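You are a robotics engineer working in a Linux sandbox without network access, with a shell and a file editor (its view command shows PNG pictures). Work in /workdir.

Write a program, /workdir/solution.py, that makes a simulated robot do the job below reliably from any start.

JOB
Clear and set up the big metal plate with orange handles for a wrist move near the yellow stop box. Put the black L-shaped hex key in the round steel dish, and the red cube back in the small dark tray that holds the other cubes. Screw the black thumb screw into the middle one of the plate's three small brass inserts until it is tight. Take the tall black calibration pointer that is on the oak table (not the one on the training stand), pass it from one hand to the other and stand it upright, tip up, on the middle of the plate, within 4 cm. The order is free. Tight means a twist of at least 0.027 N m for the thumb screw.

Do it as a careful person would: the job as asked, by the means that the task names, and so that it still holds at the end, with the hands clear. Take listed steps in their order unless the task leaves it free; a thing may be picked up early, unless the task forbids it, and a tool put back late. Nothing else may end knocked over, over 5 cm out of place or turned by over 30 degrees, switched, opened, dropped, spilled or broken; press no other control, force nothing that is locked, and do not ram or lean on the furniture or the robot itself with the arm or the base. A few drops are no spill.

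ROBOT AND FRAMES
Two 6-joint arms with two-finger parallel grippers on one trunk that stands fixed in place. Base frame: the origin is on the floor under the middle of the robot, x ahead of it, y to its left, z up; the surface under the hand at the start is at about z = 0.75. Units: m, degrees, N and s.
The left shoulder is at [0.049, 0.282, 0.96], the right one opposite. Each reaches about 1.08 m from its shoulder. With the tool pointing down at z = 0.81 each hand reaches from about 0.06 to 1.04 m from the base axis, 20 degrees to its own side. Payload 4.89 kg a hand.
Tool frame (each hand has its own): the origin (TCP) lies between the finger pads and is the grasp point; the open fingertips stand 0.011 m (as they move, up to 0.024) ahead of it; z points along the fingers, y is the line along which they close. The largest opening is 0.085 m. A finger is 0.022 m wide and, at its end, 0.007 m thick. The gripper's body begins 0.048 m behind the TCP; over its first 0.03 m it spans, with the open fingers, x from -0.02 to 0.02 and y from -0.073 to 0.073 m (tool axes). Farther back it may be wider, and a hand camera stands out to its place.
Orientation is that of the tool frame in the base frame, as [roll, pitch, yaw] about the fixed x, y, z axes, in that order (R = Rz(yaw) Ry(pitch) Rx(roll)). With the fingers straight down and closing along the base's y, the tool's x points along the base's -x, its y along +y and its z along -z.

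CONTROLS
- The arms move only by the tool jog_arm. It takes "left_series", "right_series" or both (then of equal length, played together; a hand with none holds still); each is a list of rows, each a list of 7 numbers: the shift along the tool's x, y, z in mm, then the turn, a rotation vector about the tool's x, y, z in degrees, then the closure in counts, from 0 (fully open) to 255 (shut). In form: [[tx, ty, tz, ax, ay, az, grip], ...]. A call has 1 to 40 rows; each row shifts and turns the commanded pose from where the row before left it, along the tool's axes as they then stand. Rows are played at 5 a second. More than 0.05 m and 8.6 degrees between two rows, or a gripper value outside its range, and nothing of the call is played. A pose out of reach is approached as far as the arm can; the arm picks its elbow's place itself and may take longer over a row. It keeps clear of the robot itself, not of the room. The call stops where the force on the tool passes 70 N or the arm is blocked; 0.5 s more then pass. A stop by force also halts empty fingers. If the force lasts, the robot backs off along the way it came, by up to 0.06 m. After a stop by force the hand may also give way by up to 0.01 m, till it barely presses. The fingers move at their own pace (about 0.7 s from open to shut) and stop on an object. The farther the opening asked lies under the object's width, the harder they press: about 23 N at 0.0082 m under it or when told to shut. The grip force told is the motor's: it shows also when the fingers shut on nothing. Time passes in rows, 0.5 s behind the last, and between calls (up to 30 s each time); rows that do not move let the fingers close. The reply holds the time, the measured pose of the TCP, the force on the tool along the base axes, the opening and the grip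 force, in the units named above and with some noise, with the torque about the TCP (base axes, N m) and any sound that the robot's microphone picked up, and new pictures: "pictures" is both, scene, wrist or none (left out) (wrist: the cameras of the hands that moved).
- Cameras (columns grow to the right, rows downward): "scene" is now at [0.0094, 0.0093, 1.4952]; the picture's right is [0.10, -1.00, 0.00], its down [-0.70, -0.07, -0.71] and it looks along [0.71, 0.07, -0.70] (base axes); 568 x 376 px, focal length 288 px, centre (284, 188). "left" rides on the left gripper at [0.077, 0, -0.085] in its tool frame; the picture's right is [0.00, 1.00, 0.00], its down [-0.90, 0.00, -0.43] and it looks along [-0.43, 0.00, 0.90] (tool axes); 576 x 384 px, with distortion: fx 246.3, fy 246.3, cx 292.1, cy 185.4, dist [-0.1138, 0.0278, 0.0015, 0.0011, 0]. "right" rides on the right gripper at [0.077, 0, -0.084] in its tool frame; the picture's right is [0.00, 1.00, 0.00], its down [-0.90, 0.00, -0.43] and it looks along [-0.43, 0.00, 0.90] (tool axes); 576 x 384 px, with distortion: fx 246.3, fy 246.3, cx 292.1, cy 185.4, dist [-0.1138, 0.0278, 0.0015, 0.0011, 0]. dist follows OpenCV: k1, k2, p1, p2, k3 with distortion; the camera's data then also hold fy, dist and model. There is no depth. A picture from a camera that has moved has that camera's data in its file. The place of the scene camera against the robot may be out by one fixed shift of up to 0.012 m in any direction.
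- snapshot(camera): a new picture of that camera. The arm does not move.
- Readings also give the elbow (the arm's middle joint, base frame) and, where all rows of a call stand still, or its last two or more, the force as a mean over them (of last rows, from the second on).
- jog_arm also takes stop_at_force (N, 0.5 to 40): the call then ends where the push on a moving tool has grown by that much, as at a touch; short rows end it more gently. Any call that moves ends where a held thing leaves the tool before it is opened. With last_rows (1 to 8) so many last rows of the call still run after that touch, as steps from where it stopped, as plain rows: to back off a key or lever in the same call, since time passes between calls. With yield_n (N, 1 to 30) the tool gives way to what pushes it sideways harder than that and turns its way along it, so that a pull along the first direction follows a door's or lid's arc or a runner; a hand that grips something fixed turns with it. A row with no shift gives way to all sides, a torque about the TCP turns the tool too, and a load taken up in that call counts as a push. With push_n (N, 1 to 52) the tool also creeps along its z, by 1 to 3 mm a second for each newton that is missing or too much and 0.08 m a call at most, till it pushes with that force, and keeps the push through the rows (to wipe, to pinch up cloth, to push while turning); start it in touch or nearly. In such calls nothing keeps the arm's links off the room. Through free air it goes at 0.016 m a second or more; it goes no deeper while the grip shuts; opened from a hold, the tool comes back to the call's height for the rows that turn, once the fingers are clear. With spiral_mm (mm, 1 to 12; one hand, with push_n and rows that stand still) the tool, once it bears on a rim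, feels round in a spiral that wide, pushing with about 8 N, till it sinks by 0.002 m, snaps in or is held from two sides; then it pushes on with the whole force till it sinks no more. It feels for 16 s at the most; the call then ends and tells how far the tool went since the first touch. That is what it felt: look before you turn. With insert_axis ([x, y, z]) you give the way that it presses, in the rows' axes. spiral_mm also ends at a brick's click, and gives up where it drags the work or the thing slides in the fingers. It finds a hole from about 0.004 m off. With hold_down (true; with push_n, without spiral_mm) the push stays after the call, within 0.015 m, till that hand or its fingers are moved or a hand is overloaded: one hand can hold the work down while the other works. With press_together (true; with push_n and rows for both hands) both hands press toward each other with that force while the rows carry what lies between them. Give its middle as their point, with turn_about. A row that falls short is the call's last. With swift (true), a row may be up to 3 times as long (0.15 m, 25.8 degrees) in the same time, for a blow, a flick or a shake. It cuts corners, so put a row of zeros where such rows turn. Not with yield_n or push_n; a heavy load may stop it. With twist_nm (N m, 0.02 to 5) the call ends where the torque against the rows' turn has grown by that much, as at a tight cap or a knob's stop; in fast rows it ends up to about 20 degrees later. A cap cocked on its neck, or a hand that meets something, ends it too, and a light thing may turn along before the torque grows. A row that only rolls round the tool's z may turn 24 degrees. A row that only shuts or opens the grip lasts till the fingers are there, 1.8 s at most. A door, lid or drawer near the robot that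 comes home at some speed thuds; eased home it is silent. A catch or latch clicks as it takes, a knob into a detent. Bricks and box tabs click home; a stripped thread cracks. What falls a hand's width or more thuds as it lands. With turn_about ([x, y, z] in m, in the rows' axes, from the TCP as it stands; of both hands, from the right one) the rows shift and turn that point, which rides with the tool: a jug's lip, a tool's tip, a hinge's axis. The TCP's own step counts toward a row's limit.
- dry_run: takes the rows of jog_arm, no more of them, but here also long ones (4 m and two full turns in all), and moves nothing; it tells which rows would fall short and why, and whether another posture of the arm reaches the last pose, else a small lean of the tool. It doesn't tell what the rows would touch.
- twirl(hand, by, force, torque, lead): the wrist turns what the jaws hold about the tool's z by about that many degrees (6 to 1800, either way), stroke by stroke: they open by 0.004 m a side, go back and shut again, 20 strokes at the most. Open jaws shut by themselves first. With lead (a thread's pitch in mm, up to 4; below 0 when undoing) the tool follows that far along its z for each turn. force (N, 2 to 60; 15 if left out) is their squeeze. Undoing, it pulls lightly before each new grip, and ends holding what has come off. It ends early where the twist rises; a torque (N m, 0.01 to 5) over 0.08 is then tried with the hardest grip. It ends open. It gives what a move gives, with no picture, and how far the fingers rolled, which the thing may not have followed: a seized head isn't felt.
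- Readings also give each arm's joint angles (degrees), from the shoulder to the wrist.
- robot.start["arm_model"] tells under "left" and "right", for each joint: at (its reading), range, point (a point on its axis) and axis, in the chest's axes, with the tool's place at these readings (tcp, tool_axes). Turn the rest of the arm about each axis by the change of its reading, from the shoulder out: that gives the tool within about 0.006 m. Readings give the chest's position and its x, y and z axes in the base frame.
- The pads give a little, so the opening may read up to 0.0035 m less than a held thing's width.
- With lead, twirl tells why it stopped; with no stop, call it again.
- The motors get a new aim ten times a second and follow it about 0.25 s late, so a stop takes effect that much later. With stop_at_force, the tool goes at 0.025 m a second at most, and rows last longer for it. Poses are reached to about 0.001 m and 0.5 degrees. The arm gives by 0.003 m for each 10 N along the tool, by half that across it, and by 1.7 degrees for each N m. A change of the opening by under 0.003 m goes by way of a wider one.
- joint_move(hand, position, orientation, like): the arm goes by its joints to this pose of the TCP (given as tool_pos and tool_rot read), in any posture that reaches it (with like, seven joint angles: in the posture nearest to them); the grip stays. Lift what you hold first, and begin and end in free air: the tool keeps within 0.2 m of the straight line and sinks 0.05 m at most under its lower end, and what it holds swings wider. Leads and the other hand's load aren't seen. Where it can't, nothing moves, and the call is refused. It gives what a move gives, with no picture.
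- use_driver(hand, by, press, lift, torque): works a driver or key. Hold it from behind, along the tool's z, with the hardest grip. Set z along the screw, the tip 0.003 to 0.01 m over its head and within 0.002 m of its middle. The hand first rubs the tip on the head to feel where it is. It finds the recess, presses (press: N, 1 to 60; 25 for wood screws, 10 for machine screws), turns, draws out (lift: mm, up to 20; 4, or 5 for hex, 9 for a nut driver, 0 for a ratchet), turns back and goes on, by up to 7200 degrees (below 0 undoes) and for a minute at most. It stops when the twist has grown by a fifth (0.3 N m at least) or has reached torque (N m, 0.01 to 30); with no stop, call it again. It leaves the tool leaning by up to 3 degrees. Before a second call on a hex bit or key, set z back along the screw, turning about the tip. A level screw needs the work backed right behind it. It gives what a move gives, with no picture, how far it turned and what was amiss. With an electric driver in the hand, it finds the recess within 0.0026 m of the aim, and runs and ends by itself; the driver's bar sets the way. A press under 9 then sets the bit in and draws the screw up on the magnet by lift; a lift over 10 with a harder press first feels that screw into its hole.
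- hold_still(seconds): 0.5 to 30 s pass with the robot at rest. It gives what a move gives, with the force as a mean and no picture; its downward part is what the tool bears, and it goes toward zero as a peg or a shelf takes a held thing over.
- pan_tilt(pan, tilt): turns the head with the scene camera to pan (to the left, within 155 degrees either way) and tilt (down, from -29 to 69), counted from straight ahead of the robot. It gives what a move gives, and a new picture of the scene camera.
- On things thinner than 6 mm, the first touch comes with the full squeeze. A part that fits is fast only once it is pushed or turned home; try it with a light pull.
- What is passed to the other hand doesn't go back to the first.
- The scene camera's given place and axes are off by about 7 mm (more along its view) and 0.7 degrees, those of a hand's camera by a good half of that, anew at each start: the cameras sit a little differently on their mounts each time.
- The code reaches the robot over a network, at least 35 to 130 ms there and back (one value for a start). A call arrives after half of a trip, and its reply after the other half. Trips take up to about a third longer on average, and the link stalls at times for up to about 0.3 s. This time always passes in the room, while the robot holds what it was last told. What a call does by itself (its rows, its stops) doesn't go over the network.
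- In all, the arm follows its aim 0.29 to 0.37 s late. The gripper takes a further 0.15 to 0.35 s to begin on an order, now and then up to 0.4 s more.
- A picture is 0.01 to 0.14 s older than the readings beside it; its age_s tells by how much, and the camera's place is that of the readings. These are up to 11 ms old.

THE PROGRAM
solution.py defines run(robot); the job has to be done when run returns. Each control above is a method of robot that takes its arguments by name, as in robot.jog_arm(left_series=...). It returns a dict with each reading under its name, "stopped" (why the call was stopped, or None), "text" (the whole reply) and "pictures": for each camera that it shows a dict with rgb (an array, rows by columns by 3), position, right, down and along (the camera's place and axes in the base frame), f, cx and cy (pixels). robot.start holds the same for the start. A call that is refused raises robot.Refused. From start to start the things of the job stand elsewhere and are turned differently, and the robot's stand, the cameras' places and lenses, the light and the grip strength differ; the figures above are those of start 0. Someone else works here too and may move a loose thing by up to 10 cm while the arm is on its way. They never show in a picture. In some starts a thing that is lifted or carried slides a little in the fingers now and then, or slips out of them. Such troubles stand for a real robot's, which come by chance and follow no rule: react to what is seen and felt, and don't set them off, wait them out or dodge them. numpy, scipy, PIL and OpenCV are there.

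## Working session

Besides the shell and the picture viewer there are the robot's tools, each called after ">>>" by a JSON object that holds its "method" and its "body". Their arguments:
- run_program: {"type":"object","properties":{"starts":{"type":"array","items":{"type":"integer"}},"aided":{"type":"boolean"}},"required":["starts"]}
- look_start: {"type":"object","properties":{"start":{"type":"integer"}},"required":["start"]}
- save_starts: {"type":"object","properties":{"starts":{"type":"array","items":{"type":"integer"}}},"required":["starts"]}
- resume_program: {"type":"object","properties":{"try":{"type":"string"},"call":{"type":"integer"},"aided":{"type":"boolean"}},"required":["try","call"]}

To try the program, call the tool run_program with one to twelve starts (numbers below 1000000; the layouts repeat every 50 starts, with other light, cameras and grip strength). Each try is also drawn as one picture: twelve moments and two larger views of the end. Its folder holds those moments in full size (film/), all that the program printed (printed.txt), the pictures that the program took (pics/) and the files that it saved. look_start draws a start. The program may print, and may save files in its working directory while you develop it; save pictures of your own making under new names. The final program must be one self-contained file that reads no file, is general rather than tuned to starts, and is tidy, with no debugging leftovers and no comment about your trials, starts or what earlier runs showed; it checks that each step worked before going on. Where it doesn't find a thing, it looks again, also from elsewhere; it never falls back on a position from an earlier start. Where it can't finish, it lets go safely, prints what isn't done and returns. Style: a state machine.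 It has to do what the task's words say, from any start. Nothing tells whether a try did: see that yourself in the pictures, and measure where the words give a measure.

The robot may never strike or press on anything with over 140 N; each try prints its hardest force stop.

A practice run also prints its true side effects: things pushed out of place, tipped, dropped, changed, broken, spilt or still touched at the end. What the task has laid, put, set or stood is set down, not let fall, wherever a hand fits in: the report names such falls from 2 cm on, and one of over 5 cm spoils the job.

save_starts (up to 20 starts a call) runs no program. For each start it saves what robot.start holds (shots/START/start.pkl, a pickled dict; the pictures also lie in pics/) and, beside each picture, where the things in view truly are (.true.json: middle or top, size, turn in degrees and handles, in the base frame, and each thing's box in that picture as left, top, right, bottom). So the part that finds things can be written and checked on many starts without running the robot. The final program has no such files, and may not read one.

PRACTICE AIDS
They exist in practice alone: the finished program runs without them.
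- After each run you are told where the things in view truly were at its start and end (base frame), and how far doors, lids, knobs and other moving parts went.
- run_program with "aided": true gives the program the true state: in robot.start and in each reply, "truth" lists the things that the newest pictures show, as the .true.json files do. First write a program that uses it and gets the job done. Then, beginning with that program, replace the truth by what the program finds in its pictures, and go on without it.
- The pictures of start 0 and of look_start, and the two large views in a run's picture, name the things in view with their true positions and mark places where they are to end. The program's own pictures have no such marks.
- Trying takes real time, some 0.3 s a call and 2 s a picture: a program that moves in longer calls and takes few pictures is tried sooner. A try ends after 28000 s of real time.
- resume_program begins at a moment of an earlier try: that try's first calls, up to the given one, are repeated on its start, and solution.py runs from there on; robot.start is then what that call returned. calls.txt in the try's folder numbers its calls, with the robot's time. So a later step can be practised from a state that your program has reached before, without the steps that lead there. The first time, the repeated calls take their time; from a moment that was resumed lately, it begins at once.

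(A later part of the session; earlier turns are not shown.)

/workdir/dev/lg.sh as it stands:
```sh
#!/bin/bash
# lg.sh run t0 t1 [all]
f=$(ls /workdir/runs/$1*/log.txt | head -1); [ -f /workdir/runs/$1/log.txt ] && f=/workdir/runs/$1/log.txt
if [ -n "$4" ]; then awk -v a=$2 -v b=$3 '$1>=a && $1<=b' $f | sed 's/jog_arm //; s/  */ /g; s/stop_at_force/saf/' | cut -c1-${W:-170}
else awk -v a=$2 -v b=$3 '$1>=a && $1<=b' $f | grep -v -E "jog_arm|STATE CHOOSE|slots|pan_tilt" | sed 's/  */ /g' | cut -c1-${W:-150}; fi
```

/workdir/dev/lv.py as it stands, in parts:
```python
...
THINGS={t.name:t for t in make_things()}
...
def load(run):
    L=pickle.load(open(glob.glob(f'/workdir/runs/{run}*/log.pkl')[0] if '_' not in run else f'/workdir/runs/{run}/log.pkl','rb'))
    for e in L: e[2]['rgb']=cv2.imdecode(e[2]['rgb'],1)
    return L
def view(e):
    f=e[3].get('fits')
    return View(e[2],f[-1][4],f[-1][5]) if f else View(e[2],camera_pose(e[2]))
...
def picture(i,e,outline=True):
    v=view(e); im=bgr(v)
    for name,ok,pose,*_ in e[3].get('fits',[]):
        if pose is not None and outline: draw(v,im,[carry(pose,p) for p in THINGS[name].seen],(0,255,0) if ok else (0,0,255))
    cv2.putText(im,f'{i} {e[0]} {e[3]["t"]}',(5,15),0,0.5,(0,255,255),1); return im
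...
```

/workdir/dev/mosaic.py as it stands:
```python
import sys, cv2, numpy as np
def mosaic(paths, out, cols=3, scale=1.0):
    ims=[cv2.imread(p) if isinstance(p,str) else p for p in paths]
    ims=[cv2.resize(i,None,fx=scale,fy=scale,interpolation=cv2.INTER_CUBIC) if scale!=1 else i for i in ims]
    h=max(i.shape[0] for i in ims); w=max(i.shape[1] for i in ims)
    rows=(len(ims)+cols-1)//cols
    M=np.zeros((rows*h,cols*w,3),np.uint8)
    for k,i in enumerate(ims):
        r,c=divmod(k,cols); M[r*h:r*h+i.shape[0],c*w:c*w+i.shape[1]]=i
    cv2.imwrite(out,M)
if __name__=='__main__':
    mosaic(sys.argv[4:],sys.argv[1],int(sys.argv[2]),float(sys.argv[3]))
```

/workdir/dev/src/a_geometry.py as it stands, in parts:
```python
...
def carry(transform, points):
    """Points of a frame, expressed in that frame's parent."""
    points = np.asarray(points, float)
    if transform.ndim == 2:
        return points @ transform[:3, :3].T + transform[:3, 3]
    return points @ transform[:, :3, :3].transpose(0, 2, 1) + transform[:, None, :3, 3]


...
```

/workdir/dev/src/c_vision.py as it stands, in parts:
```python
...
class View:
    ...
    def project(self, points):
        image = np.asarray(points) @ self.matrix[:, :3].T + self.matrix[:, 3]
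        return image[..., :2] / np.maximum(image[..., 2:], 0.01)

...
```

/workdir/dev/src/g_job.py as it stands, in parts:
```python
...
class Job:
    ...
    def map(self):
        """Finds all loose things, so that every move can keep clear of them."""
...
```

>>> {"method": "run_program", "body": {"starts": [6,7,8,9,10,11,12,13], "aided": true}}

```text
start 6: the program ran to its end; ended at 497 s after 238 calls; force stops 0; side effects: none; picture: runs/013_start6/film.png
truly, at the start (base frame, m): hex key middle [0.92, -0.18, 0.784], turned -90.0 degrees; parts dish top [0.403, -0.347, 0.764], turned 61.0 degrees; red practice cube middle [0.9, -0.01, 0.797], turned -90.0 degrees; cube tray top [0.612, 0.185, 0.752], turned -90.0 degrees; calibration pointer middle [0.397, 0.02, 0.818], turned -125.0 degrees; fixture plate middle [0.957, -0.01, 0.785], turned -90.0 degrees; yellow box stop release knob middle [0.785, 0.196, 0.874], turned to -0.0 degrees (shut 0.0, open 40.0); black practice cube middle [0.631, 0.185, 0.768], turned -89.0 degrees; blue practice cube middle [0.593, 0.185, 0.768], turned -90.0 degrees; green practice cube middle [0.593, 0.147, 0.768], turned -88.0 degrees; yellow practice cube middle [0.631, 0.223, 0.768], turned -91.0 degrees; yellow stop box middle [0.785, 0.204, 0.823], turned -90.0 degrees; cube tray middle [0.612, 0.185, 0.758], turned -90.0 degrees; thumb screw middle [0.5, 0.02, 0.764], turned -90.0 degrees; steel parts dish middle [0.403, -0.347, 0.771], turned 61.0 degrees
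truly, at the end (base frame, m): hex key middle [0.401, -0.348, 0.766], turned -75.0 degrees; parts dish top [0.403, -0.347, 0.764], turned 61.0 degrees; red practice cube middle [0.631, 0.147, 0.768], turned -92.0 degrees; cube tray top [0.612, 0.185, 0.752], turned -90.0 degrees; middle threaded brass insert middle [0.779, -0.073, 0.778], turned -90.0 degrees; calibration pointer middle [0.959, -0.012, 0.85], turned 130.0 degrees; fixture plate middle [0.957, -0.01, 0.785], turned -90.0 degrees; steel parts dish middle [0.403, -0.347, 0.771], turned 61.0 degrees; turntable power switch middle [0.402, -0.85, 0.823], turned to 0.0 degrees (shut 0.0, open 60.0)
truly, parts that move: yellow box stop release knob turns from 0 (shut) to 40 (open) degrees: -0 at the start, -0 to -0 on the way, -0 at the end; turntable power switch turns from 0 (shut) to 60 (open) degrees: 0 at the start, 0 to 0 on the way, 0 at the end; yellow box stop button slides from 0 (shut) to 5 (open) mm: -0 at the start, -0 to -0 on the way, -0 at the end; mouse wheel turns from 0 (shut) to 360 (open) degrees: -0 at the start, -0 to -0 on the way, -0 at the end
SEAT: the thumb screw slipped out of the left hand
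SEAT: the thumb screw slipped out of the left hand
All done.

start 7: the program ran to its end; ended at 717 s after 358 calls; force stops 0; side effects: none; picture: runs/013_start7/film.png
truly, at the start (base frame, m): hex key middle [0.87, -0.18, 0.784], turned -90.0 degrees; parts dish top [0.386, -0.352, 0.764], turned -4.0 degrees; red practice cube middle [0.85, -0.01, 0.797], turned -90.0 degrees; cube tray top [0.562, 0.185, 0.752], turned -90.0 degrees; calibration pointer middle [0.332, -0.068, 0.818], turned -130.0 degrees; fixture plate middle [0.907, -0.01, 0.785], turned -90.0 degrees; yellow box stop release knob middle [0.735, 0.197, 0.874], turned to -0.0 degrees (shut 0.0, open 40.0); yellow stop box middle [0.735, 0.204, 0.823], turned -90.0 degrees; black practice cube middle [0.581, 0.185, 0.768], turned -89.0 degrees; green practice cube middle [0.543, 0.147, 0.768], turned -88.0 degrees; blue practice cube middle [0.543, 0.185, 0.768], turned -90.0 degrees; yellow practice cube middle [0.581, 0.223, 0.768], turned -91.0 degrees; cube tray middle [0.562, 0.185, 0.758], turned -90.0 degrees; thumb screw middle [0.45, 0.02, 0.764], turned -90.0 degrees; steel parts dish middle [0.386, -0.352, 0.771], turned -4.0 degrees
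truly, at the end (base frame, m): hex key middle [0.385, -0.354, 0.766], turned -108.0 degrees; parts dish top [0.386, -0.352, 0.764], turned -4.0 degrees; red practice cube middle [0.587, 0.14, 0.768], turned -90.0 degrees; cube tray top [0.563, 0.182, 0.752], turned -90.0 degrees; calibration pointer middle [0.906, -0.009, 0.85], turned 141.0 degrees; fixture plate middle [0.907, -0.01, 0.785], turned -90.0 degrees; steel parts dish middle [0.386, -0.352, 0.771], turned -4.0 degrees; turntable power switch middle [0.352, -0.85, 0.823], turned to 0.0 degrees (shut 0.0, open 60.0)
truly, parts that move: yellow box stop release knob turns from 0 (shut) to 40 (open) degrees: -0 at the start, -0 to -0 on the way, -0 at the end; yellow box stop button slides from 0 (shut) to 5 (open) mm: -0 at the start, -0 to -0 on the way, -0 at the end; mouse wheel turns from 0 (shut) to 360 (open) degrees: -0 at the start, -0 to -0 on the way, -0 at the end; turntable power switch turns from 0 (shut) to 60 (open) degrees: 0 at the start, 0 to 0 on the way, 0 at the end
PICK: the red cube is no longer where it was
PICK: the left hand missed the red cube
PICK: the fingers met something on the way to the red cube
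PICK: the left hand missed the red cube
PICK: the red cube is no longer where it was
PICK: the fingers met something on the way to the red cube
PICK: the fingers met something on the way to the red cube
PICK: the left hand missed the red cube
PICK: the left hand missed the red cube
PICK: the left hand missed the red cube
Not done: red cube

start 8: the program ran to its end; ended at 604 s after 300 calls; force stops 0; side effects: thumb screw tipped; picture: runs/013_start8/film.png
truly, at the start (base frame, m): hex key middle [0.82, -0.08, 0.784], turned -90.0 degrees; parts dish top [0.319, -0.256, 0.764], turned 179.0 degrees; red practice cube middle [0.8, 0.09, 0.797], turned -90.0 degrees; cube tray top [0.512, 0.285, 0.752], turned -90.0 degrees; calibration pointer middle [0.432, -0.038, 0.818], turned 138.0 degrees; fixture plate middle [0.857, 0.09, 0.785], turned -90.0 degrees; yellow box stop release knob middle [0.685, 0.297, 0.874], turned to -0.0 degrees (shut 0.0, open 40.0); yellow stop box middle [0.685, 0.304, 0.823], turned -90.0 degrees; black practice cube middle [0.531, 0.285, 0.768], turned -89.0 degrees; yellow practice cube middle [0.531, 0.323, 0.768], turned -91.0 degrees; blue practice cube middle [0.493, 0.285, 0.768], turned -90.0 degrees; green practice cube middle [0.493, 0.247, 0.768], turned -88.0 degrees; cube tray middle [0.512, 0.285, 0.758], turned -90.0 degrees; thumb screw middle [0.4, 0.12, 0.764], turned -90.0 degrees; steel parts dish middle [0.319, -0.256, 0.771], turned 179.0 degrees
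truly, at the end (base frame, m): hex key middle [0.318, -0.256, 0.766], turned 176.0 degrees; parts dish top [0.319, -0.256, 0.764], turned 179.0 degrees; red practice cube middle [0.492, 0.322, 0.768], turned -90.0 degrees; cube tray top [0.512, 0.285, 0.752], turned -90.0 degrees; middle threaded brass insert middle [0.679, 0.027, 0.778], turned -90.0 degrees; calibration pointer middle [0.855, 0.09, 0.85], turned 20.0 degrees; fixture plate middle [0.857, 0.09, 0.785], turned -90.0 degrees; turntable power switch middle [0.302, -0.75, 0.823], turned to 0.0 degrees (shut 0.0, open 60.0); turntable mode switch middle [0.302, -0.805, 0.823], turned to 0.0 degrees (shut 0.0, open 60.0); yellow practice cube middle [0.532, 0.323, 0.768], turned -91.0 degrees; blue practice cube middle [0.493, 0.285, 0.768], turned -90.0 degrees; black practice cube middle [0.531, 0.285, 0.768], turned -89.0 degrees; steel parts dish middle [0.319, -0.256, 0.771], turned 179.0 degrees; cube tray middle [0.512, 0.285, 0.758], turned -90.0 degrees; yellow box stop release knob middle [0.685, 0.297, 0.874], turned to -0.0 degrees (shut 0.0, open 40.0); green practice cube middle [0.493, 0.247, 0.768], turned -88.0 degrees
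truly, parts that move: yellow box stop release knob turns from 0 (shut) to 40 (open) degrees: -0 at the start, -0 to -0 on the way, -0 at the end; turntable disc turns from 0 (shut) to 360 (open) degrees: 0 at the start, 0 to 0 on the way, 0 at the end; turntable power switch turns from 0 (shut) to 60 (open) degrees: 0 at the start, 0 to 0 on the way, 0 at the end; yellow box stop button slides from 0 (shut) to 5 (open) mm: -0 at the start, -0 to -0 on the way, -0 at the end; turntable mode switch turns from 0 (shut) to 60 (open) degrees: 0 at the start, 0 to 0 on the way, 0 at the end
PLACE: the hex key slipped out of the right hand
PICK: the red cube slipped out of the left hand
PLACE: the pointer slipped out of the left hand
SEAT: the thumb screw slipped out of the left hand
PICK: the thumb screw slipped out of the left hand
PICK: the left hand missed the thumb screw
PICK: no room to take the thumb screw
PICK: no room to take the thumb screw
PICK: no room to take the thumb screw
PICK: no room to take the thumb screw
PICK: no room to take the thumb screw
PICK: the fingers met something on the way to the thumb screw
PICK: no room to take the thumb screw
Not done: thumb screw

start 9: the program ran to its end; ended at 1084 s after 485 calls; force stops 0; side effects: none; picture: runs/013_start9/film.png
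truly, at the start (base frame, m): hex key middle [0.87, -0.13, 0.784], turned -90.0 degrees; parts dish top [0.491, -0.212, 0.764], turned 119.0 degrees; red practice cube middle [0.85, 0.04, 0.797], turned -90.0 degrees; cube tray top [0.562, 0.235, 0.752], turned -90.0 degrees; calibration pointer middle [0.295, -0.125, 0.818], turned 21.0 degrees; fixture plate middle [0.907, 0.04, 0.785], turned -90.0 degrees; yellow box stop release knob middle [0.735, 0.247, 0.874], turned to -0.0 degrees (shut 0.0, open 40.0); green practice cube middle [0.543, 0.197, 0.768], turned -88.0 degrees; blue practice cube middle [0.543, 0.235, 0.768], turned -90.0 degrees; black practice cube middle [0.581, 0.235, 0.768], turned -89.0 degrees; steel parts dish middle [0.491, -0.212, 0.771], turned 119.0 degrees; yellow practice cube middle [0.581, 0.273, 0.768], turned -91.0 degrees; cube tray middle [0.562, 0.235, 0.758], turned -90.0 degrees; yellow stop box middle [0.735, 0.254, 0.823], turned -90.0 degrees; thumb screw middle [0.45, 0.07, 0.764], turned -90.0 degrees
truly, at the end (base frame, m): hex key middle [0.489, -0.213, 0.766], turned -74.0 degrees; parts dish top [0.491, -0.212, 0.764], turned 119.0 degrees; red practice cube middle [0.581, 0.191, 0.768], turned -92.0 degrees; cube tray top [0.562, 0.234, 0.752], turned -90.0 degrees; calibration pointer middle [0.567, 0.065, 0.818], turned -87.0 degrees; fixture plate middle [0.907, 0.04, 0.785], turned -90.0 degrees; turntable power switch middle [0.352, -0.8, 0.823], turned to 0.0 degrees (shut 0.0, open 60.0); turntable mode switch middle [0.352, -0.855, 0.823], turned to 0.0 degrees (shut 0.0, open 60.0)
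truly, parts that move: yellow box stop release knob turns from 0 (shut) to 40 (open) degrees: -0 at the start, -0 to -0 on the way, -0 at the end; yellow box stop button slides from 0 (shut) to 5 (open) mm: -0 at the start, -0 to -0 on the way, -0 at the end; mouse wheel turns from 0 (shut) to 360 (open) degrees: -0 at the start, -0 to -0 on the way, -0 at the end; turntable power switch turns from 0 (shut) to 60 (open) degrees: 0 at the start, 0 to 0 on the way, 0 at the end; turntable mode switch turns from 0 (shut) to 60 (open) degrees: 0 at the start, 0 to 0 on the way, 0 at the end
PICK: the left hand missed the red cube
PICK: the fingers met something on the way to the red cube
PICK: no room to take the red cube
HAND_OVER: the left hand missed the pointer
HAND_OVER: the left hand missed the pointer
HAND_OVER: the left hand missed the pointer
HAND_OVER: the left hand missed the pointer
HAND_OVER: the left hand missed the pointer
HAND_OVER: the left hand missed the pointer
HAND_OVER: the left hand missed the pointer
HAND_OVER: the left hand missed the pointer
HAND_OVER: the left hand missed the pointer
HAND_OVER: the left hand missed the pointer
HAND_OVER: the left hand missed the pointer
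HAND_OVER: the left hand missed the pointer
HAND_OVER: the left hand missed the pointer
HAND_OVER: the left hand missed the pointer
HAND_OVER: the left hand missed the pointer
HAND_OVER: the left hand missed the pointer
HAND_OVER: the left hand missed the pointer
HAND_OVER: the left hand missed the pointer
HAND_OVER: the left hand missed the pointer
HAND_OVER: the left hand missed the pointer
SET_ASIDE: the pointer slipped out of the right hand
PICK: no room to take the red cube
PICK: no room to take the red cube
PICK: the fingers met something on the way to the red cube
PICK: no room to take the red cube
PICK: no room to take the red cube
PICK: no room to take the red cube
PICK: the fingers met something on the way to the red cube
Not done: pointer, red cube

start 10: the program ran to its end; ended at 705 s after 356 calls; force stops 0; side effects: none; picture: runs/013_start10/film.png
truly, at the start (base frame, m): hex key middle [0.87, -0.08, 0.784], turned -90.0 degrees; parts dish top [0.355, -0.243, 0.764], turned 105.0 degrees; red practice cube middle [0.85, 0.09, 0.797], turned -90.0 degrees; cube tray top [0.562, 0.285, 0.752], turned -90.0 degrees; calibration pointer middle [0.352, 0.105, 0.818], turned 13.0 degrees; fixture plate middle [0.907, 0.09, 0.785], turned -90.0 degrees; yellow box stop release knob middle [0.735, 0.297, 0.874], turned to -0.0 degrees (shut 0.0, open 40.0); yellow box stop button middle [0.735, 0.297, 0.862], slid to -0.0 (shut 0.0, open 0.005); yellow stop box middle [0.735, 0.304, 0.823], turned -90.0 degrees; steel parts dish middle [0.355, -0.243, 0.771], turned 105.0 degrees; yellow practice cube middle [0.581, 0.323, 0.768], turned -91.0 degrees; black practice cube middle [0.581, 0.285, 0.768], turned -89.0 degrees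; blue practice cube middle [0.543, 0.285, 0.768], turned -90.0 degrees; green practice cube middle [0.543, 0.247, 0.768], turned -88.0 degrees; cube tray middle [0.562, 0.285, 0.758], turned -90.0 degrees; thumb screw middle [0.45, 0.12, 0.764], turned -90.0 degrees
truly, at the end (base frame, m): hex key middle [0.353, -0.244, 0.766], turned 164.0 degrees; parts dish top [0.355, -0.243, 0.764], turned 105.0 degrees; red practice cube middle [0.578, 0.246, 0.768], turned -90.0 degrees; cube tray top [0.562, 0.286, 0.752], turned -90.0 degrees; calibration pointer middle [0.908, 0.09, 0.85], turned 40.0 degrees; fixture plate middle [0.907, 0.09, 0.785], turned -90.0 degrees; turntable power switch middle [0.352, -0.75, 0.823], turned to 0.0 degrees (shut 0.0, open 60.0); turntable mode switch middle [0.352, -0.805, 0.823], turned to 0.0 degrees (shut 0.0, open 60.0); yellow practice cube middle [0.581, 0.323, 0.768], turned -91.0 degrees; steel parts dish middle [0.355, -0.243, 0.771], turned 105.0 degrees; blue practice cube middle [0.543, 0.285, 0.768], turned -90.0 degrees; turntable speed switch middle [0.352, -0.86, 0.823], turned to 0.0 degrees (shut 0.0, open 60.0)
truly, parts that move: yellow box stop release knob turns from 0 (shut) to 40 (open) degrees: -0 at the start, -0 to -0 on the way, -0 at the end; yellow box stop button slides from 0 (shut) to 5 (open) mm: -0 at the start, -0 to -0 on the way, -0 at the end; turntable power switch turns from 0 (shut) to 60 (open) degrees: 0 at the start, 0 to 0 on the way, 0 at the end; mouse wheel turns from 0 (shut) to 360 (open) degrees: -0 at the start, -0 to -0 on the way, -0 at the end; turntable mode switch turns from 0 (shut) to 60 (open) degrees: 0 at the start, 0 to 0 on the way, 0 at the end; turntable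 speed switch turns from 0 (shut) to 60 (open) degrees: 0 at the start, 0 to 0 on the way, 0 at the end
PLACE: the hex key slipped out of the right hand
PLACE: the hex key slipped out of the right hand
PICK: no room to take the red cube
PICK: the fingers met something on the way to the red cube
PICK: the fingers met something on the way to the red cube
PLACE: the pointer slipped out of the right hand
PICK: no room to take the red cube
PICK: no room to take the red cube
PICK: no room to take the red cube
PICK: no room to take the red cube
PICK: the fingers met something on the way to the red cube
PICK: no room to take the red cube
PICK: the fingers met something on the way to the red cube
Not done: red cube

start 11: the program ran to its end; ended at 599 s after 294 calls; force stops 0; side effects: none; picture: runs/013_start11/film.png
truly, at the start (base frame, m): hex key middle [0.82, -0.13, 0.784], turned -90.0 degrees; parts dish top [0.412, -0.461, 0.764], turned 109.0 degrees; red practice cube middle [0.8, 0.04, 0.797], turned -90.0 degrees; cube tray top [0.512, 0.235, 0.752], turned -90.0 degrees; calibration pointer middle [0.468, -0.028, 0.818], turned -18.0 degrees; fixture plate middle [0.857, 0.04, 0.785], turned -90.0 degrees; yellow box stop release knob middle [0.685, 0.247, 0.874], turned to -0.0 degrees (shut 0.0, open 40.0); yellow stop box middle [0.685, 0.254, 0.823], turned -90.0 degrees; black practice cube middle [0.531, 0.235, 0.768], turned -89.0 degrees; yellow practice cube middle [0.531, 0.273, 0.768], turned -91.0 degrees; blue practice cube middle [0.493, 0.235, 0.768], turned -90.0 degrees; green practice cube middle [0.493, 0.197, 0.768], turned -88.0 degrees; cube tray middle [0.512, 0.235, 0.758], turned -90.0 degrees;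 thumb screw middle [0.4, 0.07, 0.764], turned -90.0 degrees
truly, at the end (base frame, m): hex key middle [0.409, -0.461, 0.766], turned -121.0 degrees; parts dish top [0.412, -0.461, 0.764], turned 109.0 degrees; red practice cube middle [0.494, 0.274, 0.768], turned -90.0 degrees; cube tray top [0.512, 0.235, 0.752], turned -90.0 degrees; calibration pointer middle [0.855, 0.04, 0.85], turned -170.0 degrees; fixture plate middle [0.857, 0.04, 0.785], turned -90.0 degrees; steel parts dish middle [0.412, -0.461, 0.771], turned 109.0 degrees; turntable power switch middle [0.302, -0.8, 0.823], turned to 0.0 degrees (shut 0.0, open 60.0); yellow practice cube middle [0.532, 0.273, 0.768], turned -91.0 degrees; turntable mode switch middle [0.302, -0.855, 0.823], turned to 0.0 degrees (shut 0.0, open 60.0)
truly, parts that move: yellow box stop release knob turns from 0 (shut) to 40 (open) degrees: -0 at the start, -0 to -0 on the way, -0 at the end; turntable power switch turns from 0 (shut) to 60 (open) degrees: 0 at the start, 0 to 0 on the way, 0 at the end; turntable mode switch turns from 0 (shut) to 60 (open) degrees: 0 at the start, 0 to 0 on the way, 0 at the end; yellow box stop button slides from 0 (shut) to 5 (open) mm: -0 at the start, -0 to -0 on the way, -0 at the end; turntable disc turns from 0 (shut) to 360 (open) degrees: 0 at the start, 0 to 0 on the way, 0 at the end; mouse wheel turns from 0 (shut) to 360 (open) degrees: -0 at the start, -0 to -0 on the way, -0 at the end
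PICK: the red cube is no longer where it was
PICK: the fingers met something on the way to the red cube
PICK: the fingers met something on the way to the red cube
PICK: the fingers met something on the way to the red cube
PICK: the fingers met something on the way to the red cube
PICK: the fingers met something on the way to the red cube
PICK: no room to take the red cube
PICK: no room to take the red cube
PICK: the fingers met something on the way to the red cube
PICK: the fingers met something on the way to the red cube
Not done: red cube

start 12: the program ran to its end; ended at 578 s after 297 calls; force stops 0; side effects: none; picture: runs/013_start12/film.png
truly, at the start (base frame, m): hex key middle [0.92, -0.13, 0.784], turned -90.0 degrees; parts dish top [0.48, -0.365, 0.764], turned 31.0 degrees; red practice cube middle [0.9, 0.04, 0.797], turned -90.0 degrees; cube tray top [0.612, 0.235, 0.752], turned -90.0 degrees; calibration pointer middle [0.445, 0.009, 0.818], turned -69.0 degrees; fixture plate middle [0.957, 0.04, 0.785], turned -90.0 degrees; yellow box stop release knob middle [0.785, 0.246, 0.874], turned to -0.0 degrees (shut 0.0, open 40.0); yellow stop box middle [0.785, 0.254, 0.823], turned -90.0 degrees; yellow practice cube middle [0.631, 0.273, 0.768], turned -91.0 degrees; black practice cube middle [0.631, 0.235, 0.768], turned -89.0 degrees; blue practice cube middle [0.593, 0.235, 0.768], turned -90.0 degrees; green practice cube middle [0.593, 0.197, 0.768], turned -88.0 degrees; cube tray middle [0.612, 0.235, 0.758], turned -90.0 degrees; steel parts dish middle [0.48, -0.365, 0.771], turned 31.0 degrees; thumb screw middle [0.5, 0.07, 0.764], turned -90.0 degrees
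truly, at the end (base frame, m): hex key middle [0.479, -0.365, 0.766], turned -114.0 degrees; parts dish top [0.48, -0.365, 0.764], turned 31.0 degrees; red practice cube middle [0.629, 0.192, 0.768], turned -90.0 degrees; cube tray top [0.612, 0.235, 0.752], turned -90.0 degrees; middle threaded brass insert middle [0.779, -0.023, 0.778], turned -90.0 degrees; calibration pointer middle [0.956, 0.04, 0.85], turned 40.0 degrees; fixture plate middle [0.957, 0.04, 0.785], turned -90.0 degrees; steel parts dish middle [0.48, -0.365, 0.771], turned 31.0 degrees; turntable power switch middle [0.402, -0.8, 0.823], turned to 0.0 degrees (shut 0.0, open 60.0); turntable mode switch middle [0.402, -0.855, 0.823], turned to 0.0 degrees (shut 0.0, open 60.0)
truly, parts that move: yellow box stop release knob turns from 0 (shut) to 40 (open) degrees: -0 at the start, -0 to -0 on the way, -0 at the end; turntable power switch turns from 0 (shut) to 60 (open) degrees: 0 at the start, 0 to 0 on the way, 0 at the end; turntable mode switch turns from 0 (shut) to 60 (open) degrees: 0 at the start, 0 to 0 on the way, 0 at the end; yellow box stop button slides from 0 (shut) to 5 (open) mm: -0 at the start, -0 to -0 on the way, -0 at the end; mouse wheel turns from 0 (shut) to 360 (open) degrees: -0 at the start, -0 to -0 on the way, -0 at the end
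PICK: the left hand missed the red cube
PICK: the fingers met something on the way to the red cube
PICK: no room to take the red cube
PICK: no room to take the red cube
PICK: the fingers met something on the way to the red cube
PICK: the red cube is no longer where it was
PICK: the fingers met something on the way to the red cube
PICK: the fingers met something on the way to the red cube
PICK: no room to take the red cube
All done.

start 13: the program ran to its end; ended at 558 s after 291 calls; force stops 0; side effects: none; picture: runs/013_start13/film.png
truly, at the start (base frame, m): hex key middle [0.87, -0.08, 0.784], turned -90.0 degrees; parts dish top [0.488, -0.272, 0.764], turned 148.0 degrees; red practice cube middle [0.85, 0.09, 0.797], turned -90.0 degrees; cube tray top [0.562, 0.285, 0.752], turned -90.0 degrees; calibration pointer middle [0.416, 0.05, 0.818], turned -23.0 degrees; fixture plate middle [0.907, 0.09, 0.785], turned -90.0 degrees; yellow box stop release knob middle [0.735, 0.297, 0.874], turned to -0.0 degrees (shut 0.0, open 40.0); yellow practice cube middle [0.581, 0.323, 0.768], turned -91.0 degrees; blue practice cube middle [0.543, 0.285, 0.768], turned -90.0 degrees; black practice cube middle [0.581, 0.285, 0.768], turned -89.0 degrees; green practice cube middle [0.543, 0.247, 0.768], turned -88.0 degrees; yellow stop box middle [0.735, 0.304, 0.823], turned -90.0 degrees; cube tray middle [0.562, 0.285, 0.758], turned -90.0 degrees; steel parts dish middle [0.488, -0.272, 0.771], turned 148.0 degrees; thumb screw middle [0.45, 0.12, 0.764], turned -90.0 degrees
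truly, at the end (base frame, m): hex key middle [0.486, -0.273, 0.766], turned -109.0 degrees; parts dish top [0.488, -0.272, 0.764], turned 148.0 degrees; red practice cube middle [0.579, 0.242, 0.768], turned -90.0 degrees; cube tray top [0.562, 0.285, 0.752], turned -90.0 degrees; calibration pointer middle [0.906, 0.089, 0.85], turned 80.0 degrees; fixture plate middle [0.907, 0.09, 0.785], turned -90.0 degrees; turntable power switch middle [0.352, -0.75, 0.823], turned to 0.0 degrees (shut 0.0, open 60.0); turntable mode switch middle [0.352, -0.805, 0.823], turned to 0.0 degrees (shut 0.0, open 60.0); steel parts dish middle [0.488, -0.272, 0.771], turned 148.0 degrees; yellow practice cube middle [0.581, 0.323, 0.768], turned -91.0 degrees; blue practice cube middle [0.543, 0.285, 0.768], turned -90.0 degrees; turntable speed switch middle [0.352, -0.86, 0.823], turned to 0.0 degrees (shut 0.0, open 60.0)
truly, parts that move: yellow box stop release knob turns from 0 (shut) to 40 (open) degrees: -0 at the start, -0 to -0 on the way, -0 at the end; turntable power switch turns from 0 (shut) to 60 (open) degrees: 0 at the start, 0 to 0 on the way, 0 at the end; turntable mode switch turns from 0 (shut) to 60 (open) degrees: 0 at the start, 0 to 0 on the way, 0 at the end; yellow box stop button slides from 0 (shut) to 5 (open) mm: -0 at the start, -0 to -0 on the way, -0 at the end; turntable speed switch turns from 0 (shut) to 60 (open) degrees: 0 at the start, 0 to 0 on the way, 0 at the end
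PICK: the left hand missed the red cube
PICK: the fingers met something on the way to the red cube
PICK: no room to take the red cube
PICK: no room to take the red cube
PICK: the fingers met something on the way to the red cube
PICK: the fingers met something on the way to the red cube
PICK: the red cube is no longer where it was
PICK: the fingers met something on the way to the red cube
PICK: the fingers met something on the way to the red cube
PICK: the fingers met something on the way to the red cube
Not done: red cube
```

```bash
cd /workdir; grep -E "STATE|SETBACK|spot red|track red|lower|slots" runs/013_start13/log.txt | sed -n 1,90p | cut -c1-220
```

```text
    0.0 STATE SURVEY plate
    6.5 STATE CALIBRATE plate
   72.9 STATE MAP plate
   72.9   spot red cube OK 0.86 at [0.8494 0.091  0.7967] yaw 4 upright err [-0.6  1.  -0.3] cpu 0.3
   97.8   spot red cube OK 0.96 at [0.8499 0.09   0.7967] yaw 0 upright err [-0.1  0.  -0.3] cpu 0.1
  100.7 STATE CHOOSE hex key
  100.7 STATE FIND hex key
  109.3 STATE PICK hex key
  141.0 STATE PLACE hex key
  159.1   lower -> 0.00029999999999996696
  163.6 STATE FIND hex key
  168.7 STATE CHOOSE hex key
  168.7 STATE FIND red cube
  174.5   slots [(0.74, [-0.019, -0.038]), (1.49, [-0.019, 0.0]), (0.13, [-0.019, 0.038]), (0.11, [0.019, -0.038]), (0.56, [0.019, 0.0]), (1.24, [0.019, 0.038])]
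  178.8   spot red cube OK 0.96 at [0.8501 0.0903 0.7967] yaw 0 upright err [ 0.1  0.3 -0.3] cpu 0.1
  178.8 STATE PICK red cube
  188.9   track red cube OK 0.93 at [0.8506 0.0901 0.7967] yaw -0 upright err [ 0.6  0.1 -0.3] cpu 0.0
  191.3   track red cube OK 0.95 at [0.8506 0.0898 0.7967] yaw 0 upright err [ 0.6 -0.2 -0.3] cpu 0.0
  195.4   track red cube OK 0.94 at [0.8505 0.0899 0.7967] yaw 0 upright err [ 0.5 -0.1 -0.3] cpu 0.0
  205.5 STATE PLACE red cube
  222.2   lower -> 0.007300000000000084
  226.8 STATE FIND red cube
  229.4   slots [(0.68, [-0.019, -0.038]), (1.41, [-0.019, 0.0]), (0.06, [-0.019, 0.038]), (1.07, [0.019, -0.038]), (0.55, [0.019, 0.0]), (1.3, [0.019, 0.038])]
  232.1   spot red cube OK 0.88 at [0.5773 0.2459 0.7855] yaw -1 upright PROPPED err [-1.7  0.9 17.5] cpu 0.1
  232.1 STATE PICK red cube
  235.1   track red cube OK 0.57 at [0.5785 0.2447 0.7909] yaw -2 upright PROPPED err [-0.5 -0.3 22.9] cpu 0.0
  238.3   track red cube OK 0.51 at [0.5826 0.2446 0.7809] yaw -3 upright PROPPED err [ 3.6 -0.4 12.9] cpu 0.0
  242.9   track red cube OK 0.43 at [0.5874 0.2452 0.7725] yaw 1 upright PROPPED err [8.4 0.2 4.5] cpu 0.0
  252.3 SETBACK pick the left hand missed the red cube
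  252.3 STATE RECOVER red cube
  253.9 STATE FIND red cube
  257.1   slots [(0.68, [-0.019, -0.038]), (1.41, [-0.019, 0.0]), (0.06, [-0.019, 0.038]), (1.08, [0.019, -0.038]), (0.55, [0.019, 0.0]), (1.3, [0.019, 0.038])]
  259.9   spot red cube OK 0.94 at [0.5774 0.2431 0.7833] yaw -0 upright PROPPED err [-1.6  1.1 15.3] cpu 0.1
  259.9 STATE PICK red cube
  264.2   track red cube OK 0.81 at [0.5786 0.242  0.7672] yaw -0 upright PROPPED err [-0.4  0.  -0.8] cpu 0.0
  267.6   track red cube OK 0.83 at [0.5787 0.2402 0.7651] yaw 0 upright PROPPED err [-0.3 -1.8 -2.9] cpu 0.0
  270.4 SETBACK pick the fingers met something on the way to the red cube
  270.4 STATE RECOVER red cube
  272.0 STATE FIND red cube
  274.6   slots [(0.7, [-0.019, -0.038]), (1.46, [-0.019, 0.0]), (0.06, [-0.019, 0.038]), (1.06, [0.019, -0.038]), (0.55, [0.019, 0.0]), (1.27, [0.019, 0.038])]
  277.4   spot red cube OK 0.92 at [0.5785 0.2425 0.7677] yaw 0 upright err [-0.5  0.5 -0.3] cpu 0.1
  277.4 STATE PICK red cube
  277.4 SETBACK pick no room to take the red cube
  277.4 STATE RECOVER red cube
  277.4 STATE FIND red cube
  280.0   slots [(1.26, [-0.019, -0.038]), (0.54, [-0.019, 0.0]), (1.06, [-0.019, 0.038]), (0.06, [0.019, -0.038]), (1.46, [0.019, 0.0]), (0.7, [0.019, 0.038])]
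  283.5   spot red cube OK 0.92 at [0.5784 0.2426 0.7677] yaw 89 upright err [-0.6  0.6 -0.3] cpu 0.1
  283.5 STATE CHOOSE red cube
  283.5 STATE FIND pointer
  286.9 STATE PICK pointer
  307.4 STATE HAND_OVER pointer
  337.8 STATE PLACE pointer
  349.5   lower -> 0.003713239101440169
  353.6 STATE FIND pointer
  356.8 STATE CHOOSE pointer
  356.8 STATE FIND thumb screw
  361.2 STATE PICK thumb screw
  385.5 STATE SEAT thumb screw
  399.0   lower -> -0.0004067878024337501
  414.1 STATE CHOOSE thumb screw
  414.1 STATE FIND red cube
  417.9   slots [(0.69, [-0.019, -0.038]), (1.46, [-0.019, 0.0]), (0.05, [-0.019, 0.038]), (1.07, [0.019, -0.038]), (0.55, [0.019, 0.0]), (1.29, [0.019, 0.038])]
  420.7   spot red cube OK 0.92 at [0.5779 0.2435 0.7782] yaw 89 upright PROPPED err [-1.1  1.5 10.2] cpu 0.1
  420.7 STATE PICK red cube
  420.7 SETBACK pick no room to take the red cube
  420.7 STATE RECOVER red cube
  420.7 STATE FIND red cube
  423.3   slots [(1.29, [-0.019, -0.038]), (0.55, [-0.019, 0.0]), (1.07, [-0.019, 0.038]), (0.06, [0.019, -0.038]), (1.47, [0.019, 0.0]), (0.69, [0.019, 0.038])]
  426.9   spot red cube OK 0.93 at [0.5777 0.2426 0.782 ] yaw 90 upright PROPPED err [-1.3  0.6 14. ] cpu 0.1
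  426.9 STATE PICK red cube
  430.0   track red cube OK 0.91 at [0.5786 0.2418 0.7778] yaw 89 upright PROPPED err [-0.4 -0.2  9.8] cpu 0.0
  434.5   track red cube OK 0.71 at [0.5768 0.2419 0.7758] yaw 90 upright PROPPED err [-2.2 -0.1  7.8] cpu 0.0
  437.9 SETBACK pick the fingers met something on the way to the red cube
  437.9 STATE RECOVER red cube
  439.5 STATE FIND red cube
  442.5   slots [(1.29, [-0.019, -0.038]), (0.56, [-0.019, 0.0]), (1.08, [-0.019, 0.038]), (0.05, [0.019, -0.038]), (1.41, [0.019, 0.0]), (0.68, [0.019, 0.038])]
  445.2   spot red cube OK 0.93 at [0.5779 0.2427 0.7807] yaw -1 upright PROPPED err [-1.1  0.7 12.7] cpu 0.1
  445.2 STATE PICK red cube
  450.9   track red cube OK 0.87 at [0.5786 0.2435 0.7701] yaw 0 upright PROPPED err [-0.4  1.5  2.1] cpu 0.0
  454.3   track red cube OK 0.75 at [0.5785 0.2425 0.7701] yaw -0 upright PROPPED err [-0.5  0.5  2.1] cpu 0.0
  457.4 SETBACK pick the fingers met something on the way to the red cube
  457.4 STATE RECOVER red cube
  459.1 STATE FIND red cube
  462.1   slots [(0.7, [-0.019, -0.038]), (1.45, [-0.019, 0.0]), (0.06, [-0.019, 0.038]), (1.07, [0.019, -0.038]), (0.54, [0.019, 0.0]), (1.26, [0.019, 0.038])]
  464.9   spot red cube OK 0.94 at [0.5781 0.2407 0.7813] yaw -0 upright PROPPED err [-0.9 -1.3 13.3] cpu 0.1
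  464.9 STATE PICK red cube
  469.2   track red cube OK 0.52 at [0.5817 0.2417 0.7844] yaw 0 upright PROPPED err [ 2.7 -0.3 16.4] cpu 0.0
  472.6   track red cube OK 0.49 at [0.5858 0.242  0.7779] yaw 0 upright PROPPED err [ 6.8 -0.   9.9] cpu 0.0
  477.1   track red cube NO 0.37 at [0.5858 0.242  0.7779] yaw 0 upright PROPPED err [ 6.8 -0.   9.9] cpu 0.0
  477.1 SETBACK pick the red cube is no longer where it was
```

```bash
cd /workdir; cat dev/lv.py; dev/lg.sh 013_start13 225 234 all | cut -c1-200; dev/lg.sh 013_start13 418 428 all | cut -c1-200
```

```text
"""lv.py run cols scale idx|tag ... : shows logged pictures with the fitted outlines"""
import pickle,sys,glob,time
exec('\n'.join(open(f).read() for f in sorted(glob.glob('/workdir/dev/src/[a-d]_*.py'))))
from mosaic import mosaic
THINGS={t.name:t for t in make_things()}
NAMES={'plate':'fixture plate','dish':'steel parts dish','tray':'cube tray','hex key':'hex key','red cube':'red practice cube','thumb screw':'thumb screw','pointer':'calibration pointer'}
def load(run):
    L=pickle.load(open(glob.glob(f'/workdir/runs/{run}*/log.pkl')[0] if '_' not in run else f'/workdir/runs/{run}/log.pkl','rb'))
    for e in L: e[2]['rgb']=cv2.imdecode(e[2]['rgb'],1)
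    return L
def view(e):
    f=e[3].get('fits')
    return View(e[2],f[-1][4],f[-1][5]) if f else View(e[2],camera_pose(e[2]))
def bgr(v): return np.ascontiguousarray(v.rgb[...,::-1].clip(0,255).astype(np.uint8))
def draw(v,im,parts,col):
    for p in parts: cv2.polylines(im,[cv2.convexHull(np.round(v.project(p)*16).astype(np.int32))],True,col,1,cv2.LINE_AA,4)
def picture(i,e,outline=True):
    v=view(e); im=bgr(v)
    for name,ok,pose,*_ in e[3].get('fits',[]):
        if pose is not None and outline: draw(v,im,[carry(pose,p) for p in THINGS[name].seen],(0,255,0) if ok else (0,0,255))
    cv2.putText(im,f'{i} {e[0]} {e[3]["t"]}',(5,15),0,0.5,(0,255,255),1); return im
if __name__=='__main__':
    a=sys.argv; L=load(a[1]); sel=a[4:]
    mosaic([picture(i,e,'raw' not in sel) for i,e in enumerate(L) if not sel or str(i) in sel or any(s in e[0] for s in sel)],'/workdir/dev/m.png',int(a[2]),float(a[3]))
 225.3 l 4 [ 0.5788 0.2461 0.8301 -0.5005 0.3 ] w 0.0347 F [0.1, 1.2, 0.7] 
 226.8 l 4 [ 0.577 0.2452 0.9107 -0.5005 0.3 ] w 0.0347 F [0.4, 0.2, 0.0] 
 226.8 STATE FIND red cube
 228.5 l 5 [ 0.6032 0.2744 0.9532 -14.8 -0. ] w 0.0852 F [-0.4, 0.1, 0.1] 
 229.4 l 1 [ 0.6032 0.2743 0.9533 -14.7 -0. ] w 0.0852 F [0.0, -1.1, 0.3] pic#35 
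 229.4 spot tray OK 0.95 at [0.5617 0.2851 0.7577] yaw 0 upright err [-0.3 0.1 -0.3] cpu 0.1
 229.4 slots [(0.68, [-0.019, -0.038]), (1.41, [-0.019, 0.0]), (0.06, [-0.019, 0.038]), (1.07, [0.019, -0.038]), (0.55, [0.019, 0.0]), (1.3, [0.019, 0.038])]
 231.2 l 4 [ 0.6217 0.2308 0.9664 -18.4 -0.1 ] w 0.0852 F [-0.3, 0.3, 0.2] 
 232.1 l 1 [ 0.6216 0.2309 0.9664 -18.4 -0.1 ] w 0.0852 F [0.2, -0.8, 0.6] pic#36 
 232.1 spot red cube OK 0.88 at [0.5773 0.2459 0.7855] yaw -1 upright PROPPED err [-1.7 0.9 17.5] cpu 0.1
 232.1 STATE PICK red cube
 419.8 l 4 [ 0.5991 0.2018 0.957 -63.9 -0. ] w 0.0853 F [-0.1, 0.3, -0.2] 
 420.7 l 1 [ 0.5991 0.2019 0.9571 -63.9 -0. ] w 0.0853 F [1.0, 0.2, -0.5] pic#59 
 420.7 spot red cube OK 0.92 at [0.5779 0.2435 0.7782] yaw 89 upright PROPPED err [-1.1 1.5 10.2] cpu 0.1
 420.7 STATE PICK red cube
 420.7 SETBACK pick no room to take the red cube
 420.7 STATE RECOVER red cube
 420.7 STATE FIND red cube
 422.5 l 4 [ 0.5842 0.2455 0.951 -60.2003 0.1 ] w 0.0853 F [-0.1, 0.7, 0.1] 
 423.3 l 1 [ 0.5842 0.2454 0.951 -60.2003 0.1 ] w 0.0853 F [0.2, -0.3, -0.3] pic#60 
 423.3 spot tray OK 0.96 at [0.5623 0.2852 0.7577] yaw -180 upright err [ 0.3 0.2 -0.3] cpu 0.1
 423.3 slots [(1.29, [-0.019, -0.038]), (0.55, [-0.019, 0.0]), (1.07, [-0.019, 0.038]), (0.06, [0.019, -0.038]), (1.47, [0.019, 0.0]), (0.69, [0.019, 0.038])]
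 426.0 l 8 [ 0.6208 0.2279 0.9672 -18.6998 -0.1 ] w 0.0853 F [0.7, 0.2, 0.2] 
 426.9 l 1 [ 0.6208 0.228 0.9673 -18.6998 -0.1 ] w 0.0853 F [-0.8, -1.0, -0.8] pic#61 
 426.9 spot red cube OK 0.93 at [0.5777 0.2426 0.782 ] yaw 90 upright PROPPED err [-1.3 0.6 14. ] cpu 0.1
 426.9 STATE PICK red cube
```

```bash
cd /workdir/dev; cat > zoom.py <<'E'
"""zoom.py run half scale idx... : crops about the last fitted thing, raw and with outline"""
import sys
from lv import *
a=sys.argv; L=load(a[1]); half=int(a[2]); ims=[]
for i in map(int,a[4:]):
    e=L[i]; v=view(e); name,ok,pose,*_=e[3]['fits'][-1]
    c=np.round(v.project(carry(pose,np.vstack(THINGS[name].solid)).mean(0))).astype(int)
    for o in (False,True):
        im=cv2.copyMakeBorder(picture(i,e,o),half,half,half,half,0)
        ims.append(im[c[1]:c[1]+2*half,c[0]:c[0]+2*half].copy())
mosaic(ims,'/workdir/dev/m.png',4,float(a[3]))
E
python3 zoom.py 013_start13 60 3 36 59 61
```

```text
(no output)
```

View /workdir/dev/m.png

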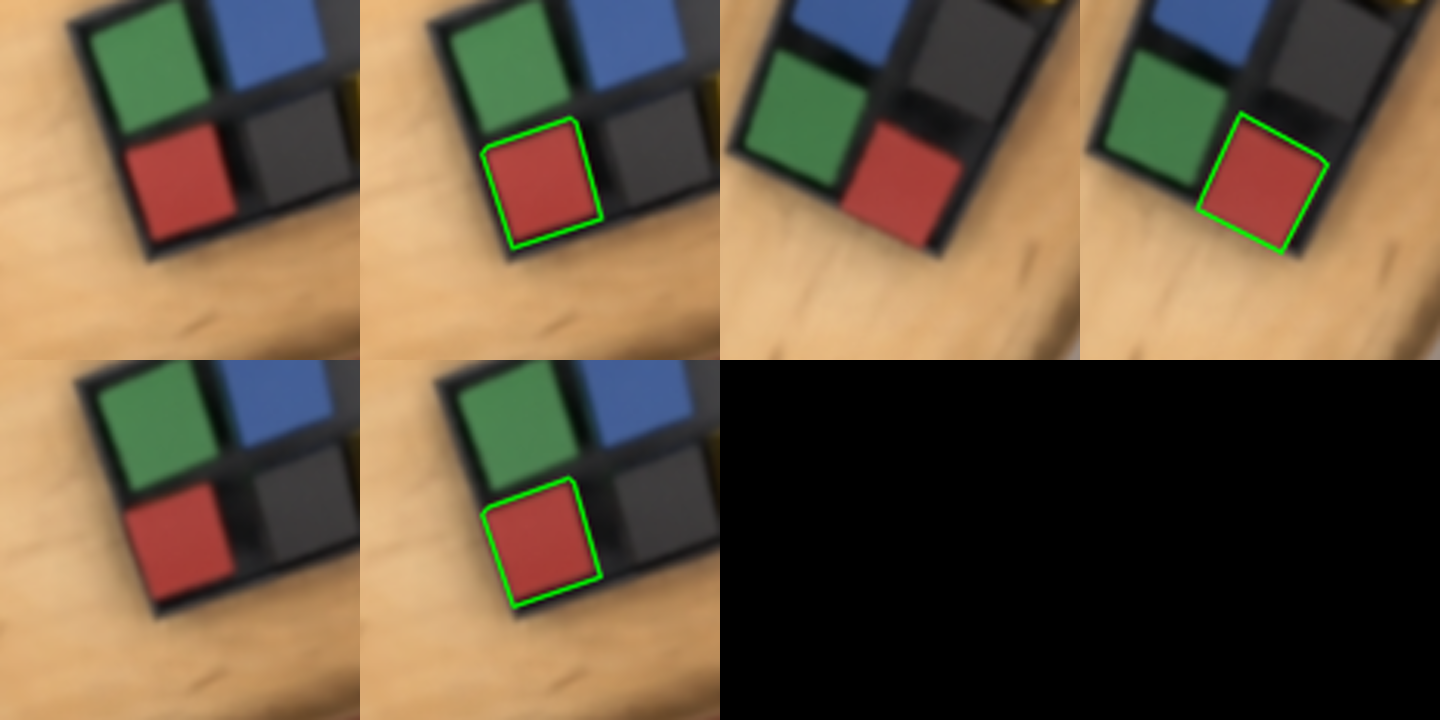

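```bash
cd /workdir; grep -nE "STATE|SETBACK|inspect|pointer" runs/013_start9/log.txt | grep -iE "pointer" | sed -n 1,40p | cut -c1-220
```

```text
35:   76.5   spot pointer OK 0.97 at [ 0.2951 -0.1241  0.8184] yaw 21 upright err [0.1 0.9 0.4] cpu 2.1
42:   86.7   spot pointer OK 0.97 at [ 0.2947 -0.1251  0.8184] yaw -249 upright err [-0.3 -0.1  0.4] cpu 0.6
226:  312.0 STATE FIND pointer
229:  316.8   spot pointer OK 0.95 at [ 0.2951 -0.1256  0.8184] yaw -249 upright err [ 0.1 -0.6  0.4] cpu 0.5
230:  316.8 STATE PICK pointer
234:  327.1   track pointer OK 0.81 at [ 0.2939 -0.126   0.8184] yaw -250 upright err [-1.1 -1.   0.4] cpu 0.0
238:  330.8   track pointer OK 0.72 at [ 0.2933 -0.1261  0.8184] yaw -250 upright err [-1.7 -1.1  0.4] cpu 0.0
241:  335.1   track pointer OK 0.55 at [ 0.2933 -0.1257  0.8184] yaw -250 upright err [-1.7 -0.7  0.4] cpu 0.0
248:  343.3 STATE HAND_OVER pointer
251:  349.5   inspect pointer 0.17 held_at [-0.      0.      0.0396] axis [ 0.0018 -0.0049  1.    ] at [ 0.4008 -0.0812  0.8969] yaw -10 upright err [ 0.8 -3.2 78.9]
260:  366.1 SETBACK hand_over the left hand missed the pointer
261:  366.1 STATE RECOVER pointer
263:  368.0 STATE HAND_OVER pointer
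267:  375.5   inspect pointer 0.21 held_at [-0.      0.      0.0396] axis [ 0.004 -0.008  1.   ] at [ 0.3991 -0.0816  0.8962] yaw 10 upright err [ 2.1 -2.6 78.2]
276:  394.0 SETBACK hand_over the left hand missed the pointer
277:  394.0 STATE RECOVER pointer
279:  396.0 STATE HAND_OVER pointer
285:  405.5   inspect pointer 0.17 held_at [-0.      0.      0.0396] axis [-0.0006  0.0016  1.    ] at [ 0.4003 -0.0803  0.9287] yaw -10 upright err [ 1.3 -2.3 77.7]
294:  422.3 SETBACK hand_over the left hand missed the pointer
295:  422.3 STATE RECOVER pointer
297:  424.2 STATE HAND_OVER pointer
301:  432.1   inspect pointer 0.24 held_at [-0.      0.      0.0396] axis [-0.0041 -0.0089  1.    ] at [ 0.5604 -0.0808  0.8957] yaw -10 upright err [ 1.4 -3.8 77.7]
310:  448.9 SETBACK hand_over the left hand missed the pointer
311:  448.9 STATE RECOVER pointer
313:  450.8 STATE HAND_OVER pointer
317:  458.9   inspect pointer 0.23 held_at [-0.      0.      0.0396] axis [-0.0075  0.0017  1.    ] at [ 0.5584 -0.0802  0.8959] yaw -69 upright err [-1.6 -2.2 77.9]
326:  476.7 SETBACK hand_over the left hand missed the pointer
327:  476.7 STATE RECOVER pointer
329:  478.6 STATE HAND_OVER pointer
333:  490.4   inspect pointer 0.16 held_at [-0.      0.      0.0396] axis [ 0.007  -0.0018  1.    ] at [ 0.5601 -0.0812  0.8957] yaw 30 upright err [ 2.1 -1.2 77.7]
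343:  508.2 SETBACK hand_over the left hand missed the pointer
344:  508.2 STATE RECOVER pointer
346:  510.2 STATE HAND_OVER pointer
350:  520.2   inspect pointer 0.24 held_at [-0.      0.      0.0396] axis [-0.0064 -0.0033  1.    ] at [0.5598 0.0004 0.896 ] yaw -49 upright err [-1.2 -2.6 78. ]
360:  538.5 SETBACK hand_over the left hand missed the pointer
361:  538.5 STATE RECOVER pointer
363:  540.4 STATE HAND_OVER pointer
367:  549.5   inspect pointer 0.31 held_at [-0.      0.      0.0396] axis [-0.001  -0.0059  1.    ] at [ 0.5608 -0.0006  0.8957] yaw -10 upright err [ 0.8 -2.6 77.7]
377:  567.2 SETBACK hand_over the left hand missed the pointer
378:  567.2 STATE RECOVER pointer
```

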